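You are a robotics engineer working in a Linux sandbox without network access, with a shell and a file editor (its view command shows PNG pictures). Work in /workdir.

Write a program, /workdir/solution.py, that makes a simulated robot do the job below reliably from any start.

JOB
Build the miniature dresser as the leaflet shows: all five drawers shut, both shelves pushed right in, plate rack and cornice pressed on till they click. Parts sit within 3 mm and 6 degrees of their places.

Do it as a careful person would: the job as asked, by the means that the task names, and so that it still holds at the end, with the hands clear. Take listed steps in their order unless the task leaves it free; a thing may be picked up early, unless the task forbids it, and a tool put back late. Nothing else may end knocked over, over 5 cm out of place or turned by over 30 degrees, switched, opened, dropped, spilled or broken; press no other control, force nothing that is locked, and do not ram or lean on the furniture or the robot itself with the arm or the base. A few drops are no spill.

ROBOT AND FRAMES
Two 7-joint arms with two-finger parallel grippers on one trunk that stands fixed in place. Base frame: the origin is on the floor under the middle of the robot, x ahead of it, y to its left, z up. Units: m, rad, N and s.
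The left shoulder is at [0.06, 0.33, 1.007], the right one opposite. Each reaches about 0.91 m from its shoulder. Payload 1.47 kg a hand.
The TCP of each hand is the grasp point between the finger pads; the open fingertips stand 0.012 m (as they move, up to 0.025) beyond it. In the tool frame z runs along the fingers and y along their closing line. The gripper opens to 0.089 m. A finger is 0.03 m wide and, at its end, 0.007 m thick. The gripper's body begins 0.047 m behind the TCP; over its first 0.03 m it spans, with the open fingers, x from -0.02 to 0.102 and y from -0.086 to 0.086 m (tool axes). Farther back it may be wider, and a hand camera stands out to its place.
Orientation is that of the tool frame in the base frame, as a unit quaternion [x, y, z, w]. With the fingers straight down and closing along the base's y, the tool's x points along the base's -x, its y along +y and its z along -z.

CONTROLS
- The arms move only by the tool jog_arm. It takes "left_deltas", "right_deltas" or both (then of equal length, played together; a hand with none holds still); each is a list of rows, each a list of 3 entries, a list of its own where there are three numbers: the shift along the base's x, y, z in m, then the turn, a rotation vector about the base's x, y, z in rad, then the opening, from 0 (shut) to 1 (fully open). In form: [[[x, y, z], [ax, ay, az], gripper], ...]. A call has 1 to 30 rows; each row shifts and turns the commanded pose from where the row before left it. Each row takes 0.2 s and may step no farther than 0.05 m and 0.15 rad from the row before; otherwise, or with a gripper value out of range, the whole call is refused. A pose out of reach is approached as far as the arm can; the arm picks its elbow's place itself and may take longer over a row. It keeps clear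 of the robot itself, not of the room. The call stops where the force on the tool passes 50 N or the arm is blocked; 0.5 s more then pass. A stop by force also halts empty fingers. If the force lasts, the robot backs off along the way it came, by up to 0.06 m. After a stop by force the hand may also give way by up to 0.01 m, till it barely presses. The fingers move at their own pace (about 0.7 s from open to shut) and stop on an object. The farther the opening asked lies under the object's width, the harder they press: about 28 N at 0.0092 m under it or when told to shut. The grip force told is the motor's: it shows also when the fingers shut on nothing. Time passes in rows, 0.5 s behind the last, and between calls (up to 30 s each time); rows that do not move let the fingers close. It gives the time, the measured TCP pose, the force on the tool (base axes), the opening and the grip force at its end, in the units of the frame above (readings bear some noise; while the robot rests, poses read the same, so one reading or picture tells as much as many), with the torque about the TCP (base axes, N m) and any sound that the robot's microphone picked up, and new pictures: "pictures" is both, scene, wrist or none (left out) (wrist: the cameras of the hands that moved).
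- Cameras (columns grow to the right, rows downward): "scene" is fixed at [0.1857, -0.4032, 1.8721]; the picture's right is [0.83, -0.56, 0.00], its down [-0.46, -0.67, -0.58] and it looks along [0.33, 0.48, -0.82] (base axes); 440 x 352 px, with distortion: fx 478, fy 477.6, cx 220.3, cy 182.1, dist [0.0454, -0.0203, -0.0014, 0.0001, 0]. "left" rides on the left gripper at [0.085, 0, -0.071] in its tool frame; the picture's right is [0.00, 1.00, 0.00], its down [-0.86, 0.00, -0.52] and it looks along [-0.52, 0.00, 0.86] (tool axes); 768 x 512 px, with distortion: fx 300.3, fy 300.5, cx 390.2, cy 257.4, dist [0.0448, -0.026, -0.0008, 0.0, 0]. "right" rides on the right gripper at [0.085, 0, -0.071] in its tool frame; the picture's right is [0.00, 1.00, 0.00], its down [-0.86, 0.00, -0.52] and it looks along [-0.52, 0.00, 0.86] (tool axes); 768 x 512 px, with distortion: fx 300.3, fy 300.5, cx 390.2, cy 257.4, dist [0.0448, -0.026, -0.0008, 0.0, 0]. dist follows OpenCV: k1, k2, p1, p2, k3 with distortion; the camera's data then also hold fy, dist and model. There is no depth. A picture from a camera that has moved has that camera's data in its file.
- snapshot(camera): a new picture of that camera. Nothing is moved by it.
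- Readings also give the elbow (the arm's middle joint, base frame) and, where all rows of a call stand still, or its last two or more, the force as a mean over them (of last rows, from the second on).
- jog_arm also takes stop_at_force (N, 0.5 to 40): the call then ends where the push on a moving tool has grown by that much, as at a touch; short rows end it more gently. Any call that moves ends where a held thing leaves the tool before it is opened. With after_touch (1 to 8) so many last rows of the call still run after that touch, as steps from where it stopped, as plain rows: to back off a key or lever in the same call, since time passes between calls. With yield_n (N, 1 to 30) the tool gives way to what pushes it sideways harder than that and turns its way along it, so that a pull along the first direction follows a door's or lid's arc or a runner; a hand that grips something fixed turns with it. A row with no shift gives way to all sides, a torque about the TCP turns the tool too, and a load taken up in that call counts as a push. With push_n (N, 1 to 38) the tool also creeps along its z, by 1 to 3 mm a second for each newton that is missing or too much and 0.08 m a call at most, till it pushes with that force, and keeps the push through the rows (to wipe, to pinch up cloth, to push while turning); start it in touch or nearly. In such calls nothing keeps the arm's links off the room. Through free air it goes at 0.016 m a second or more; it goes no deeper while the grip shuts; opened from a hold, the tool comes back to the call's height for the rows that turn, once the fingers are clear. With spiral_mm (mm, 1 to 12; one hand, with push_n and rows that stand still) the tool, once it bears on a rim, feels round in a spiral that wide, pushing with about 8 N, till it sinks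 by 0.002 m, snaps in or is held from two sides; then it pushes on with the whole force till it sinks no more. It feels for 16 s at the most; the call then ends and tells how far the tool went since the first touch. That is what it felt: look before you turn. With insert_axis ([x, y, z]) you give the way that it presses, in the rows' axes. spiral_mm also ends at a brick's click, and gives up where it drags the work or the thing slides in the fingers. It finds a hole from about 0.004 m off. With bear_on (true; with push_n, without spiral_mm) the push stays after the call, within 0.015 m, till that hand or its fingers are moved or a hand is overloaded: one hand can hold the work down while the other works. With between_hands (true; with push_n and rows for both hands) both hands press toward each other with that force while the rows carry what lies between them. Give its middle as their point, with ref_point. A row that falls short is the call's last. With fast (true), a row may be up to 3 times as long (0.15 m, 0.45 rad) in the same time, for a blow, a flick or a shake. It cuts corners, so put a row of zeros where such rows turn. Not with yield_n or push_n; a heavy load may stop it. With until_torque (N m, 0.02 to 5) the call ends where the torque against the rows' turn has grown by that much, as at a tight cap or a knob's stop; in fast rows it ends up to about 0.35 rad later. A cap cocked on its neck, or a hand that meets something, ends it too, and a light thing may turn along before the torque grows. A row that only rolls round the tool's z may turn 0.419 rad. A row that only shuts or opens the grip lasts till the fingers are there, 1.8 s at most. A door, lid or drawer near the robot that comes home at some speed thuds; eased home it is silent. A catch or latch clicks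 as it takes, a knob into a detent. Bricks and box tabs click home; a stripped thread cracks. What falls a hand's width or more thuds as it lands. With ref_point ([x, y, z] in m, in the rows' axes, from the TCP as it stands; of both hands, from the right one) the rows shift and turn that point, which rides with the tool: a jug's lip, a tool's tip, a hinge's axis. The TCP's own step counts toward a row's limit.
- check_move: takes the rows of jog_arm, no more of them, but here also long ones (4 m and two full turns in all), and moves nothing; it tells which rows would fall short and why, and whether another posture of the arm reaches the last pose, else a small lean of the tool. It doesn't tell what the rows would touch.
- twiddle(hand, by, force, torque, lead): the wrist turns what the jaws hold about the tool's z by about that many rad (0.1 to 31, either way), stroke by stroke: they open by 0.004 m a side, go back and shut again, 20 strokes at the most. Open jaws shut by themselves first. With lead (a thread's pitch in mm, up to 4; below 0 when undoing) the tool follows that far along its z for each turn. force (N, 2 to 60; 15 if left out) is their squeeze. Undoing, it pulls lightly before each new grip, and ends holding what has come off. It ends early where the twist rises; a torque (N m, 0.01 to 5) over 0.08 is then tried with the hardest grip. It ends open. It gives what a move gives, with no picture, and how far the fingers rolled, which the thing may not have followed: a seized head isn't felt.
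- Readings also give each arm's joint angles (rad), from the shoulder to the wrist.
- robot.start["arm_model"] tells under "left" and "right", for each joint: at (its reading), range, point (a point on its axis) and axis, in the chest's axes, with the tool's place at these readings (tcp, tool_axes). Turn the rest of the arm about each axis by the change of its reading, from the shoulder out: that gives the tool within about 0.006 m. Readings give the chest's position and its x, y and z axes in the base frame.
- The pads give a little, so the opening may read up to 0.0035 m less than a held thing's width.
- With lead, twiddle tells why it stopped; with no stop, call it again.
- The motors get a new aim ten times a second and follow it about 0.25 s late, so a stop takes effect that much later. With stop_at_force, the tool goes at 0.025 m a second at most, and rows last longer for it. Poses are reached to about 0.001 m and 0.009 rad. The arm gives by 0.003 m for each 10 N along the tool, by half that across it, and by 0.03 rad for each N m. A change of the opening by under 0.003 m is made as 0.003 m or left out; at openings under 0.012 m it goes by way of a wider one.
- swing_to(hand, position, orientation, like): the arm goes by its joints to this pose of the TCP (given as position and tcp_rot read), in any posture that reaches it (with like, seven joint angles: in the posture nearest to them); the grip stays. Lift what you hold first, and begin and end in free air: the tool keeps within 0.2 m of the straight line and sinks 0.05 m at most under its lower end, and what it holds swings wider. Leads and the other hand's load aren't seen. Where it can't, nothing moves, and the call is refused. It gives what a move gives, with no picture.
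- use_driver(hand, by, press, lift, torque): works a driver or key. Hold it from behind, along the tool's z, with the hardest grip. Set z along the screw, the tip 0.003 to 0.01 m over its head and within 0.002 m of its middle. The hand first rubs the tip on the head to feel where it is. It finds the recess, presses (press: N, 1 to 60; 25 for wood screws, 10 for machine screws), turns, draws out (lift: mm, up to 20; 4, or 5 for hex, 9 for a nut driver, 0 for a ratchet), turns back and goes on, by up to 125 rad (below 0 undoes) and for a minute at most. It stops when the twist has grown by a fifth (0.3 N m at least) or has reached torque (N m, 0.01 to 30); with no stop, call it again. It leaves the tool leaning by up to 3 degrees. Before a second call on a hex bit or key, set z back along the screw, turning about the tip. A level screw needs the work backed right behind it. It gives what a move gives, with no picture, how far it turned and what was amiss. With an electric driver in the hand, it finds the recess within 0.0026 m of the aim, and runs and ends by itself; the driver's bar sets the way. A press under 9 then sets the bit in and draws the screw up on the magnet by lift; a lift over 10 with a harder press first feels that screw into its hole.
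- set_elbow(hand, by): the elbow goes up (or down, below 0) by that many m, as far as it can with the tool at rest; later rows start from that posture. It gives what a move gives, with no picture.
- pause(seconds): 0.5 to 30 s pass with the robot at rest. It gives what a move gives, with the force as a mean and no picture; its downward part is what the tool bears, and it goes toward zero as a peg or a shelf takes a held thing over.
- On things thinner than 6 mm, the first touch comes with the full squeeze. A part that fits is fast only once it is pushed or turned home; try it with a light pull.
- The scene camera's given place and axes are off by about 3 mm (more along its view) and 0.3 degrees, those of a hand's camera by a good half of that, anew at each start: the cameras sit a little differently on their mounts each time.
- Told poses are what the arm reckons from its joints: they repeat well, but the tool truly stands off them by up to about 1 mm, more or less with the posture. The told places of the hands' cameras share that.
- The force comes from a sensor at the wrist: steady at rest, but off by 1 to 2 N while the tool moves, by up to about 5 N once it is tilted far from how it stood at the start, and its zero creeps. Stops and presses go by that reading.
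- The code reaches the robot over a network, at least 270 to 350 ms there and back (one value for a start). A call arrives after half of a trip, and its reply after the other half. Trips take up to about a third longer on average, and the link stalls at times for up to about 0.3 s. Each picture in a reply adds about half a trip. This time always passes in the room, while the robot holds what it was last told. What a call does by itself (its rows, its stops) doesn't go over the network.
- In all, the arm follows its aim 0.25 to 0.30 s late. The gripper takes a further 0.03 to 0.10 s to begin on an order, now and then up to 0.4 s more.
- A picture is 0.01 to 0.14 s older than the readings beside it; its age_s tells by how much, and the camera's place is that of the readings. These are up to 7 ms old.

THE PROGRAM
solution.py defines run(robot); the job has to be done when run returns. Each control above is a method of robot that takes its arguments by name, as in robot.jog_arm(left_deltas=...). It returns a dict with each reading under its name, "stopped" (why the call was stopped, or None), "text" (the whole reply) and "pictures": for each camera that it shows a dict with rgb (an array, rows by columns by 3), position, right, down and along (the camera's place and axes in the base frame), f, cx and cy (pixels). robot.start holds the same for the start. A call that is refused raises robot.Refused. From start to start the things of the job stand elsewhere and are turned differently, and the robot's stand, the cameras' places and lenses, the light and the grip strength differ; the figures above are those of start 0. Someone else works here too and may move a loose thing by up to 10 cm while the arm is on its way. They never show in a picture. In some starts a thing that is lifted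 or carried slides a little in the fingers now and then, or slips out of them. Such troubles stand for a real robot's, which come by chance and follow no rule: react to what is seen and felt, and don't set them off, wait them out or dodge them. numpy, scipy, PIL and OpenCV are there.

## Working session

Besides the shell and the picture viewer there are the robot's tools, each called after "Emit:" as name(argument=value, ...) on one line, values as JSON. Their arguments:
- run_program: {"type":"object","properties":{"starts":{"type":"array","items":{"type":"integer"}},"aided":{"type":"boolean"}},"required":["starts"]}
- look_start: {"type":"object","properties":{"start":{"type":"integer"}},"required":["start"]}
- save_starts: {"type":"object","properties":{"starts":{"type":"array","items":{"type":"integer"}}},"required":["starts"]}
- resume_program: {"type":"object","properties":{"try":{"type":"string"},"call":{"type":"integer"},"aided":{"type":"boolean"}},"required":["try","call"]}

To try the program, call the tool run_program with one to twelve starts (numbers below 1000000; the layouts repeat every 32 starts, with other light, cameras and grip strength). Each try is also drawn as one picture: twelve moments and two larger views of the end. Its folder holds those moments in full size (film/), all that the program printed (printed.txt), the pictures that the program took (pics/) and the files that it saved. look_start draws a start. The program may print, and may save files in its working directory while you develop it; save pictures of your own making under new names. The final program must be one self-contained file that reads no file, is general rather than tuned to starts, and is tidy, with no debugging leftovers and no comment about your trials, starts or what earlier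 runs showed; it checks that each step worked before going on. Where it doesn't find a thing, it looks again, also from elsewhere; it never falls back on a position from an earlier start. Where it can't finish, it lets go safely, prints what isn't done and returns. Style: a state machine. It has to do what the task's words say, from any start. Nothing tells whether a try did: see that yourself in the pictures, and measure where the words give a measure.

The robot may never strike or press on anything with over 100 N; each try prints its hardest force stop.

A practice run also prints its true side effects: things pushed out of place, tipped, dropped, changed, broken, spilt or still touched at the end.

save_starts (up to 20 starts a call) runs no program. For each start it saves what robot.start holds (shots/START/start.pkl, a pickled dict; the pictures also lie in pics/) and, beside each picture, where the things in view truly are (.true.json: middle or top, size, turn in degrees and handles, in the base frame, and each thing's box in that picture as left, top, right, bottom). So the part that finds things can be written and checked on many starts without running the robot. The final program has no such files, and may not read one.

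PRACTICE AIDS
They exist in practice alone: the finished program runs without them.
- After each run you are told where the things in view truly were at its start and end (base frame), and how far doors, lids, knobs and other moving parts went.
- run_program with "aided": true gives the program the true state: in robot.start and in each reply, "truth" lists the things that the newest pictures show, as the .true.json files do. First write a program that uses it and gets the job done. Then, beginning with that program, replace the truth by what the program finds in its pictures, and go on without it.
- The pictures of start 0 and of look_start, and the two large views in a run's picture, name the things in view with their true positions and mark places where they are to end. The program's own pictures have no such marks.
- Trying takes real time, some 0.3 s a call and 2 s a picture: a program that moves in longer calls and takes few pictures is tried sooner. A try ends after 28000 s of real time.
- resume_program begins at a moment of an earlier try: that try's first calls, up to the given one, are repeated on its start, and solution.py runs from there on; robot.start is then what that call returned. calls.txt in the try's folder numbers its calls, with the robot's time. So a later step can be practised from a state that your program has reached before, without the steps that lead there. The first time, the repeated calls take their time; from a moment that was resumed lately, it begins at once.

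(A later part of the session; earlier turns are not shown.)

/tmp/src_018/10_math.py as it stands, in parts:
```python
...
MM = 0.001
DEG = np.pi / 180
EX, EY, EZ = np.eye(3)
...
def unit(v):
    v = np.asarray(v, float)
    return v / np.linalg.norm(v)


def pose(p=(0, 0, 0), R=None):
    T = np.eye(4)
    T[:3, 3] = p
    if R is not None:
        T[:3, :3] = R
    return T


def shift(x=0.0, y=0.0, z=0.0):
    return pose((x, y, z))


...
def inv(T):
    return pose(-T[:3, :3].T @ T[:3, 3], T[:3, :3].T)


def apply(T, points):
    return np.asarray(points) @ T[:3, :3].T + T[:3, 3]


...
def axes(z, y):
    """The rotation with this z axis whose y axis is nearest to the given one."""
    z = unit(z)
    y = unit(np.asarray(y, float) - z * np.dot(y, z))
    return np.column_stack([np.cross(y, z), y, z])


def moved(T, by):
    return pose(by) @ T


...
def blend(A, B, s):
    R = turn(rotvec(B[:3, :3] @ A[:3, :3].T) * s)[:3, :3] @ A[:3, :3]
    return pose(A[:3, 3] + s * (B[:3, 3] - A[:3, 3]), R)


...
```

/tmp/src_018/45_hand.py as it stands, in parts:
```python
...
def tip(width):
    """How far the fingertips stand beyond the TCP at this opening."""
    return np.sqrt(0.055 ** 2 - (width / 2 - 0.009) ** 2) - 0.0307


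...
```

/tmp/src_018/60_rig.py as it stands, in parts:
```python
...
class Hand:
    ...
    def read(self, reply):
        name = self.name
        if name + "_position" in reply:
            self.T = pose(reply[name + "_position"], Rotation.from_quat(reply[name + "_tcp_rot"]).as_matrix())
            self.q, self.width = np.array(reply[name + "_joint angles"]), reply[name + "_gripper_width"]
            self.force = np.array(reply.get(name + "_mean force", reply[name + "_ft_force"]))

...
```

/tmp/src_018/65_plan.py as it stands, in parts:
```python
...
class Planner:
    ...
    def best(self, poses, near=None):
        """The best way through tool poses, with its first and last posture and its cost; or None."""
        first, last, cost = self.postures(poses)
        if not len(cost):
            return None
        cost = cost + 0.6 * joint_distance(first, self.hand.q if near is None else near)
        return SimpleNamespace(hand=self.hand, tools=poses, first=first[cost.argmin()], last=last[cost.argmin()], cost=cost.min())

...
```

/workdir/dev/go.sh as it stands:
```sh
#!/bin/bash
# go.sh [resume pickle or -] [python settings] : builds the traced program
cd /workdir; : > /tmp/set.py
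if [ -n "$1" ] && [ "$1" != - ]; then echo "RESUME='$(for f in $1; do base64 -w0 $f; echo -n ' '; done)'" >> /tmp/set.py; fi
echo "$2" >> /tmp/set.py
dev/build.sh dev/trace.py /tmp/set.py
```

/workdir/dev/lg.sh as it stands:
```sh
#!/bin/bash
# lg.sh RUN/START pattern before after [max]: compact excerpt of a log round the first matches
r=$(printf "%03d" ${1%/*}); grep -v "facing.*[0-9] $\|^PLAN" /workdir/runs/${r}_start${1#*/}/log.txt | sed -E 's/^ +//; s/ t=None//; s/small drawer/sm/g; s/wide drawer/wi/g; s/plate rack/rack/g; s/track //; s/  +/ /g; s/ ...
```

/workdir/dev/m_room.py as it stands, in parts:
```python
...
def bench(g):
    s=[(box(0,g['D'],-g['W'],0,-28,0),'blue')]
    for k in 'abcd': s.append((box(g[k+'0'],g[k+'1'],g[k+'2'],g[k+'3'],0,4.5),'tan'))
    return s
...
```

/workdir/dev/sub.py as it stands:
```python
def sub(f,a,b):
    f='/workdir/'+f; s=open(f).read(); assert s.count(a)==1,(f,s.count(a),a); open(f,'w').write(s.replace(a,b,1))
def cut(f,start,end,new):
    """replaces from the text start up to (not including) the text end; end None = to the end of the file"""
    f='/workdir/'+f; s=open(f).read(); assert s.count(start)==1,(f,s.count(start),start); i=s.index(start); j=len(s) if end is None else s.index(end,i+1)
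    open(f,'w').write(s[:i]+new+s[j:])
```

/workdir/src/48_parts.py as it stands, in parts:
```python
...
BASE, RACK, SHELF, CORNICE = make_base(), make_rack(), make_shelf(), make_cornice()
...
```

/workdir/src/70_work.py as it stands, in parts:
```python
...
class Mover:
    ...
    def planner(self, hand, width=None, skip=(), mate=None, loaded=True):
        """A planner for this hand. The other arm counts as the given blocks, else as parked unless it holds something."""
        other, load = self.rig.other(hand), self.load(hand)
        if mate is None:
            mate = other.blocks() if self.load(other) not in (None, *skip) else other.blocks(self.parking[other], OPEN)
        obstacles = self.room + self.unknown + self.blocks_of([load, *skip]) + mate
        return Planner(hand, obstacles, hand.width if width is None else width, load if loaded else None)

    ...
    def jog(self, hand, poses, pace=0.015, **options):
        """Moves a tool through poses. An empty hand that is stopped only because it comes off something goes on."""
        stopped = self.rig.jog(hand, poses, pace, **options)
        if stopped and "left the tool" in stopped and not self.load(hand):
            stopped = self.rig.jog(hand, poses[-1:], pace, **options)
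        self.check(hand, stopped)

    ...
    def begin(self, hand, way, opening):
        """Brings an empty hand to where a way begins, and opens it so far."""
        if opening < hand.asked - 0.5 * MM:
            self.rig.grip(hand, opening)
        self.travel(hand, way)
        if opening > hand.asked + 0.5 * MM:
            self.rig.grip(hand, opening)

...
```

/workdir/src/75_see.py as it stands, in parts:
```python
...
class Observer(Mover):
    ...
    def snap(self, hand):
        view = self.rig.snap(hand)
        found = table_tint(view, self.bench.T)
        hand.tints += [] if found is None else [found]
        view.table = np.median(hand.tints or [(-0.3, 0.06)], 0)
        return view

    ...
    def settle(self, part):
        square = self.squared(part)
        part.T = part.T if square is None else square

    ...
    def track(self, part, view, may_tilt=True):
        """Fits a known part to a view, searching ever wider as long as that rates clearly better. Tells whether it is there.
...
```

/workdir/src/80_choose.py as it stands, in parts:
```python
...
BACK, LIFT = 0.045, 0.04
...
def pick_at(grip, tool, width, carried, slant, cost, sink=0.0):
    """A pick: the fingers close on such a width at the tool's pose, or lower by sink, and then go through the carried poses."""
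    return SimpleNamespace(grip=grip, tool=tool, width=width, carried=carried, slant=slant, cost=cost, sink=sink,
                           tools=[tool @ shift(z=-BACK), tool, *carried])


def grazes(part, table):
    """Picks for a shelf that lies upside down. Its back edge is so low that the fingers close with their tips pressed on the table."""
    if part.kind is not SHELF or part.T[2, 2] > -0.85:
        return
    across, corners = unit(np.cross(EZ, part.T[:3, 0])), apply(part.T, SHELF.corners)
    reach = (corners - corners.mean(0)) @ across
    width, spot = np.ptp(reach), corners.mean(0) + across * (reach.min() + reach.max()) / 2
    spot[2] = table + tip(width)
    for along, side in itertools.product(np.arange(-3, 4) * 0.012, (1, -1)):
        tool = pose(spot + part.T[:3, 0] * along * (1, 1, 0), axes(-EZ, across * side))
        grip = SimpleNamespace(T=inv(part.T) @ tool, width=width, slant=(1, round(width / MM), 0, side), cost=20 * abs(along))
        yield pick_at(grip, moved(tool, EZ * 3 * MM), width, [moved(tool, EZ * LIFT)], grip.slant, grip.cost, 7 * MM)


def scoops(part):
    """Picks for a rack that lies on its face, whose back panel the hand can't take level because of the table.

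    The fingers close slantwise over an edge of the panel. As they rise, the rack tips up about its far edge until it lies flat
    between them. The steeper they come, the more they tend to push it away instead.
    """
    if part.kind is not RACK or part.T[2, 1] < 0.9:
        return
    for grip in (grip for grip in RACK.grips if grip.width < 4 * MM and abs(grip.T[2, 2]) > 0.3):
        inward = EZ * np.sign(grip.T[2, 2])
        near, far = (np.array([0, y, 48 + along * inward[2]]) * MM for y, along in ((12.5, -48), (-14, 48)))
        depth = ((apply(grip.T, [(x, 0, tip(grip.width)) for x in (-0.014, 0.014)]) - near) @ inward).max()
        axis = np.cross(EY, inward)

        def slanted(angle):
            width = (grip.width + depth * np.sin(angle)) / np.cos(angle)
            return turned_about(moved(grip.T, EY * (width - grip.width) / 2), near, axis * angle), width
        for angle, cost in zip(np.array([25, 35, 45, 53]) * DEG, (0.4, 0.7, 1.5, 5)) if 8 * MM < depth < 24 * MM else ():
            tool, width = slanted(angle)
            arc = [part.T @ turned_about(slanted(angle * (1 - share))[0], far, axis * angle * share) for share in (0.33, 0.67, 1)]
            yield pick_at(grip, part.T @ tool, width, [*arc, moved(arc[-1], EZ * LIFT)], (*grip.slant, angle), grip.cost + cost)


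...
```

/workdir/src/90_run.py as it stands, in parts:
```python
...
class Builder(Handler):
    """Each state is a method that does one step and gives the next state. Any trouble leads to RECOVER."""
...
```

Emit:
resume_program(try="018_start11", call=285, aided=true)

```text
start 11: the program ran to its end; ended at 930 s after 93 calls; force stops 0; side effects: dresser shelf is still touched; picture: runs/021_start11/film.png
truly, at the start (base frame, m): dresser base middle [0.758, 0.485, 0.765], turned -167.0 degrees; small dresser drawer middle [0.648, 0.353, 0.738], turned -90.0 degrees; small dresser drawer middle [0.718, 0.318, 0.738], turned -40.0 degrees; small dresser drawer middle [0.57, 0.22, 0.738], turned 93.0 degrees; wide dresser drawer middle [0.568, 0.309, 0.743], turned -27.0 degrees; wide dresser drawer middle [0.654, 0.104, 0.743], turned 107.0 degrees; dresser shelf middle [0.601, -0.065, 0.748], turned -90.0 degrees; dresser shelf middle [0.644, -0.063, 0.748], turned -89.0 degrees; plate rack middle [0.829, -0.066, 0.747], turned 36.0 degrees; dresser cornice middle [0.529, -0.146, 0.739], turned -89.0 degrees; door lever middle [0.339, 0.622, 1.021], turned to -0.0 degrees (shut 0.0, open 40.0); door middle [0.05, 0.622, 0.999], turned to 0.0 degrees (shut 0.0, open 100.0); eared end slat middle [0.626, -0.219, 0.744], turned -90.0 degrees
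truly, at the end (base frame, m): dresser base middle [0.576, 0.069, 0.765], turned -124.0 degrees; dresser shelf middle [0.639, -0.05, 0.86], turned -19.0 degrees; dresser shelf middle [0.644, -0.063, 0.748], turned -89.0 degrees; plate rack middle [0.584, 0.063, 0.845], turned -124.0 degrees; dresser cornice middle [0.529, -0.146, 0.739], turned -89.0 degrees; eared end slat middle [0.626, -0.219, 0.744], turned -90.0 degrees; eared end slat middle [0.74, -0.219, 0.744], turned -90.0 degrees; eared end slat middle [0.626, -0.255, 0.744], turned -90.0 degrees; eared end slat middle [0.74, -0.255, 0.744], turned -90.0 degrees; eared end slat middle [0.626, -0.291, 0.744], turned -90.0 degrees; eared end slat middle [0.74, -0.291, 0.744], turned -90.0 degrees; dresser leaflet middle [0.866, 0.178, 0.863], turned -89.0 degrees; crate floor middle [0.678, -0.44, 0.742], turned -90.0 degrees; finished sample crate middle [0.863, -0.43, 0.792], turned -90.0 degrees
truly, parts that move: door lever turns from 0 (shut) to 40 (open) degrees: -0 at the start, -0 to -0 on the way, -0 at the end; door turns from 0 (shut) to 100 (open) degrees: 0 at the start, 0 to 0 on the way, 0 at the end
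DELIVER: the robot refused a move (it found no way there; nothing moved)
done 6 cpu 88 calls 377 views 24
```

```bash
cd /workdir; W=170 dev/lg.sh 20/8 "move shelf" 0 45 1; W=170 dev/lg.sh 21/11 "move rack" 0 8 1; grep "refused " runs/021_start11/log.txt | tail -1 | cut -c1-260
```

```text
move shelf l c4.2 pick 1,27,0,1 g[-12. 4. -15.] o43 -> r 2,11,2.09,0 g[ 36. -16. 6.] at [0.59 0.17 0.88] slot left 6 o21
v1 shelf [-1.3 -1.1 2.8|0.2 0.8 -0.1] r1.00
v2 shelf [-0.5 -0.4 -1.6|4.7 -1.4 -0.1] r1.12
FETCH upper shelf call 472 cpu 10
move shelf l c4.4 pick 1,27,0,1 g[-12. 2. -16.] o43 -> r 2,11,2.09,0 g[ 36. -16. 6.] at [0.59 0.17 0.88] slot left 6 o21
v3 shelf [0.6 1.0 0.8|-0.6 1.4 0.1] r1.04
TROUBLE the left hand didn't get hold of the shelf call 478 v 3
RECOVER upper shelf call 478 t=1300.4 cpu 16
call 480 jog_arm STOP stopped in row 2 (left hand): the held thing left the tool; the commanded pose is now the measured one [] {} [([0.6, -0.2, 0.1], 0.0), ([-0.5, 0.4, 
relax left 3 [ 0.5 -0.2 -0.5]
FETCH upper shelf call 483 t=1308.9 cpu 16
move shelf l c4.4 pick 1,27,0,-1 g[-12. 2. -17.] o43 -> r 2,11,2.09,0 g[ 36. -16. 6.] at [0.59 0.17 0.88] slot left 6 o21
v4 shelf [-0.9 -0.6 0.5|-2.5 -1.7 0.9] r1.13
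call 488 jog_arm STOP stopped in row 2 (left hand): the held thing left the tool; the commanded pose is now the measured one [] {} [([-2.1, -1.3, 14.4], 0.0), ([0.2, 0.4,
TROUBLE the left hand didn't get hold of the shelf call 488 v 4
RECOVER upper shelf call 488 t=1324.5 cpu 20
FETCH upper shelf call 490 t=1328.4 cpu 20
move shelf l c5.8 pick 1,27,0,1 g[-12. 3. -17.] o43 -> r 2,11,2.09,0 g[ 36. -16. 6.] at [0.65 0.25 0.89] slot left 6 o21
v5 shelf [-1.3 1.5 -0.5|-0.1 1.8 -0.9] r1.07
TROUBLE the left hand didn't get hold of the shelf call 495 v 5
RECOVER upper shelf call 495 t=1345.2 cpu 24
relax left 2 [0.7 0.2 0.7]
FETCH upper shelf call 502 t=1359.7 cpu 24
move shelf l c6.2 pick 1,27,0,-1 g[-12. 3. -17.] o43 -> r 2,11,2.09,0 g[ 36. -16. 6.] at [ 0.57 -0.13 0.86] slot left 6 o21
v6 shelf [-0.7 1.9 -0.7|0 -1.9 0.4] r1.13
closed 26.1 (26.7..26.7) [-2.1 0.37 9.05]
v7 shelf left [0.7 -0.5 0.1|-2.0 0.4 0.1] r1.13
DELIVER upper shelf call 512 cpu 29
move shelf l c2.5 pick - g[-12. 4. -17.] o37 -> r 2,11,2.09,0 g[ 36. -16. 6.] at [0.59 0.17 0.88] slot left 6 o21
v8 shelf left [-2.0 -0.1 5.2|-12.0 0.5 -0.1] r1.11
DELIVER upper shelf call 515 cpu 33
move shelf l c2.6 pick - g[-10. 9. -21.] o37 -> r 2,11,1.83,0 g[ 38. -21. 6.] at [0.65 0.17 0.88] slot left 0 o21
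v9 shelf left [0.2 -0.1 -0.3|0.2 0 0] r1.17
v10 shelf left [0.2 -1.1 -0.6|1.5 -0.2 -4.3] r1.21
closed 10.9 (11.0..11.0) [-0.81 0.22 0.67]
v11 shelf right [-0.4 -1.1 0.2|0 0.1 0.8] r1.10
move rack r c6.3 pick 1,3,1.31,3.14,0.44 g[-39. 12. -13.] o16 -> l 1,28,4.71,0 g[ 0. 0. 93.] at [ 0.55 -0.11 0.94] slot left 0 o44
v2 rack [0 1.4 0.9|-0.2 -0.3 0] r1.00
closed 7.6 (3.0..9.9) [-0.89 0.78 3.92]
v3 rack right [-0.3 0.3 1.8|-0.2 -0.7 0.1] r1.16
DELIVER rack call 302 cpu 27
move rack r c1.2 pick - g[-39. 12. -14.] o13 -> l 1,28,4.71,0 g[ 0. 0. 93.] at [ 0.55 -0.11 0.93] slot left 0 o44
TROUBLE the robot refused a move (it found no way there; nothing moved) call 304 v 3
refused right [0.74, 1.04, -0.18, 0.72, -1.06, 1.34, -0.35] [0.71, 0.94, 0.11, 0.95, -1.59, 0.3, -2.86] [-0.57, -0.66, 0.43, 2.12, 0.26, 1.64, 2.15] armgap [50. 50. 50. 5
RECOVER rack call 304 t=765.9 cpu 43
    refused right [0.74, 1.04, -0.18, 0.72, -1.06, 1.34, -0.35] [0.71, 0.94, 0.11, 0.95, -1.59, 0.3, -2.86] [-0.57, -0.66, 0.43, 2.12, 0.26, 1.64, 2.15] armgap [50. 50. 50. 50. 50. 50. 50. 50. 50.] handgap [80. 80. 80. 80. 80. 80. 80. 80. 80.]
```

```bash
cd /workdir; cat > /tmp/e.py <<'E'
exec(open('/workdir/dev/sub.py').read())
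cut('src/80_choose.py','def grazes(part, table):','def scoops','''def grazes(part, table, tilts=(0, 5, 10), sink=7):
    """Picks for a shelf that lies upside down. Its back edge is so low that the fingers close with their tips pressed on the table."""
    if part.kind is not SHELF or part.T[2, 2] > -0.85:
        return
    back, corners = unit(part.T[:3, 1] * (1, 1, 0)), apply(part.T, SHELF.corners)
    for tilt, along, side in itertools.product(np.array(tilts) * DEG, np.arange(-3, 4) * 0.012, (1, -1)):
        R = axes(-back * np.sin(tilt) - EZ * np.cos(tilt), back * side)
        reach = (corners - corners.mean(0)) @ R[:, 1]
        width = np.ptp(reach)
        tool = pose(corners.mean(0) + R[:, 1] * (reach.min() + reach.max()) / 2 + R[:, 0] * along, R)
        tool = tool @ shift(z=(tool[2, 3] - table - (width / 2 + 5 * MM) * np.sin(tilt)) / np.cos(tilt) - tip(width))
        grip = SimpleNamespace(T=inv(part.T) @ tool, width=width, slant=(1, round(width / MM), tilt, side), cost=20 * abs(along))
        yield pick_at(grip, moved(tool, EZ * 4 * MM), width, [moved(tool, EZ * LIFT)], grip.slant, grip.cost, (4 + sink) * MM)


''')
E
python3 /tmp/e.py; sed -n '/^def axes/,/^def /p' src/10_math.py | head -8; cat > dev/x_graze.py <<'E'
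def _xrun(w):
    part=[p for p in w.parts if p.kind is SHELF][0]; hand=w.hands[0]; out=[]
    for tilt,sink in [(t,s) for t in (0,5,10,15) for s in (1.5,4,7)]*2:
        try:
            for _ in range(2):
                g=[p for p in grazes(part,w.bench.T[2,3],(tilt,),sink) if p.cost==0]
                ways=[(w.planner(hand,skip=[part]).best(p.tools),p) for p in g]; way,p=min((x for x in ways if x[0]),key=lambda x:x[0].cost)
                if _==0:
                    w.begin(hand,way,p.width+0.01); w.track(part,w.snap(hand)); w.settle(part)
            w.rig.jog(hand,[p.tools[0],blend(p.tools[0],p.tool,0.7)],0.01)
            w.rig.jog(hand,[moved(p.tool,-EZ*p.sink)],0.005,stop_at_force=20); f0=hand.force[2]
            w.rig.grip(hand,0); wd,f1=hand.width,hand.force[2]; w2=0
            if wd>0.02:
                w.rig.jog(hand,[moved(p.tool,EZ*0.004)],0.005); w.rig.grip(hand,0); w2=hand.width
                w.rig.jog(hand,[moved(p.tool,-EZ*0.003)],0.005)
                w.rig.grip(hand,p.width+0.01)
            else: w.rig.jog(hand,[moved(p.tool,EZ*0.02)],0.005)
            w.rig.jog(hand,[p.tools[0]],0.01)
            print('tilt %d sink %.1f: f %.1f %.1f w %.1f %.1f of %.1f  up %.2f'%(tilt,sink,f0,f1,wd/MM,w2/MM,p.width/MM,part.T[2,2]))
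        except Exception as e: print(tilt,sink,'failed',repr(e)[:80]); break
Builder.run=_xrun
E
dev/go.sh runs/018_start8/s0466.pkl "$(cat dev/x_graze.py)"
```

```text
def axes(z, y):
    """The rotation with this z axis whose y axis is nearest to the given one."""
    z = unit(z)
    y = unit(np.asarray(y, float) - z * np.dot(y, z))
    return np.column_stack([np.cross(y, z), y, z])


def moved(T, by):
2911 solution.py
```

Emit:
resume_program(try="018_start8", call=466, aided=true)

```text
start 8: the program ran to its end; ended at 1625 s after 199 calls; force stops 2, the hardest at 50 N; side effects: none; picture: runs/022_start8/film.png
truly, at the start (base frame, m): dresser base middle [0.664, 0.06, 0.765], turned 133.0 degrees; small dresser drawer middle [0.697, 0.364, 0.738], turned 11.0 degrees; small dresser drawer middle [0.686, 0.292, 0.738], turned -95.0 degrees; small dresser drawer middle [0.638, 0.187, 0.738], turned 1.0 degrees; wide dresser drawer middle [0.615, 0.417, 0.743], turned -148.0 degrees; wide dresser drawer middle [0.556, 0.245, 0.743], turned -32.0 degrees; dresser shelf middle [0.601, -0.115, 0.748], turned -90.0 degrees; dresser shelf middle [0.659, -0.115, 0.748], turned -90.0 degrees; plate rack middle [0.837, -0.114, 0.746], turned 13.0 degrees; dresser cornice middle [0.525, -0.026, 0.739], turned -92.0 degrees
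truly, at the end (base frame, m): dresser base middle [0.588, 0.053, 0.765], turned -125.0 degrees; small dresser drawer middle [0.562, 0.022, 0.782], turned -125.0 degrees; small dresser drawer middle [0.585, 0.055, 0.782], turned -124.0 degrees; small dresser drawer middle [0.608, 0.089, 0.782], turned -124.0 degrees; wide dresser drawer middle [0.567, 0.03, 0.757], turned -125.0 degrees; wide dresser drawer middle [0.602, 0.081, 0.757], turned -124.0 degrees; dresser shelf middle [0.595, 0.049, 0.836], turned -125.0 degrees; dresser shelf middle [0.579, 0.4, 0.732], turned -142.0 degrees; plate rack middle [0.596, 0.048, 0.845], turned -125.0 degrees; dresser cornice middle [0.701, 0.17, 0.739], turned -90.0 degrees; dresser leaflet middle [0.873, 0.164, 0.863], turned -90.0 degrees
tilt 0 sink 1.5: f 3.9 5.1 w 25.7 25.7 of 26.6  up -0.94
tilt 0 sink 4.0: f 7.0 12.6 w 0.0 0.0 of 26.6  up -0.94
tilt 0 sink 7.0: f 0.8 11.3 w 0.0 0.0 of 27.4  up -0.94
tilt 5 sink 1.5: f 4.4 11.8 w 0.0 0.0 of 26.3  up -0.94
tilt 5 sink 4.0: f 7.4 14.4 w 0.0 0.0 of 26.3  up -0.94
tilt 5 sink 7.0: f 14.9 16.8 w 7.3 0.0 of 26.3  up -0.94
tilt 10 sink 1.5: f 4.3 10.4 w 0.0 0.0 of 25.9  up -0.94
tilt 10 sink 4.0: f 10.0 13.2 w 0.0 0.0 of 26.3  up -0.94
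tilt 10 sink 7.0: f 16.0 19.9 w 0.0 0.0 of 25.9  up -0.94
tilt 15 sink 1.5: f 4.9 8.7 w 0.0 0.0 of 25.2  up -0.94
tilt 15 sink 4.0: f 10.0 11.6 w 0.0 0.0 of 25.2  up -0.94
tilt 15 sink 7.0: f 11.3 15.3 w 10.6 0.0 of 25.2  up -0.94
tilt 0 sink 1.5: f 4.7 14.1 w 0.0 0.0 of 26.6  up -0.94
tilt 0 sink 4.0: f 8.6 14.5 w 9.2 0.0 of 27.2  up -0.94
tilt 0 sink 7.0: f 13.3 13.1 w 25.7 25.7 of 27.4  up -0.93
tilt 5 sink 1.5: f 3.0 11.8 w 0.0 0.0 of 26.3  up -0.94
tilt 5 sink 4.0: f 6.8 14.6 w 0.0 0.0 of 26.3  up -0.94
tilt 5 sink 7.0: f 12.6 17.9 w 0.0 0.0 of 26.3  up -0.94
tilt 10 sink 1.5: f 4.5 11.5 w 0.0 0.0 of 25.9  up -0.94
tilt 10 sink 4.0: f 9.5 14.1 w 0.0 0.0 of 26.6  up -0.94
tilt 10 sink 7.0: f 14.8 15.6 w 22.1 0.0 of 25.9  up -0.94
tilt 15 sink 1.5: f 5.2 8.6 w 0.0 0.0 of 25.2  up -0.94
tilt 15 sink 4.0: f 8.0 12.5 w 0.0 0.0 of 25.2  up -0.94
tilt 15 sink 7.0: f 9.6 15.9 w 0.0 0.0 of 25.2  up -0.94
done 7 cpu 17 calls 665 views 24
```

```bash
cd /workdir; ls; wc -l src/*; cat dev/go.sh; cat dev/build.sh
```

```text
__pycache__
dev
pics
runs
shots
solution.py
src
start0
   113 src/10_math.py
   114 src/20_shape.py
    76 src/25_blocks.py
   225 src/30_fit.py
   164 src/35_find.py
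   104 src/40_arm.py
    48 src/45_hand.py
   199 src/48_parts.py
   138 src/60_rig.py
   139 src/65_plan.py
   186 src/70_work.py
   286 src/75_see.py
   418 src/80_choose.py
   358 src/85_handle.py
   216 src/90_run.py
  2784 total
#!/bin/bash
# go.sh [resume pickle or -] [python settings] : builds the traced program
cd /workdir; : > /tmp/set.py
if [ -n "$1" ] && [ "$1" != - ]; then echo "RESUME='$(for f in $1; do base64 -w0 $f; echo -n ' '; done)'" >> /tmp/set.py; fi
echo "$2" >> /tmp/set.py
dev/build.sh dev/trace.py /tmp/set.py
#!/bin/bash
# build.sh [extra files...] : concatenates the sources into solution.py
cd /workdir; cat src/*.py "$@" > solution.py; python3 -m py_compile solution.py && wc -l solution.py
```

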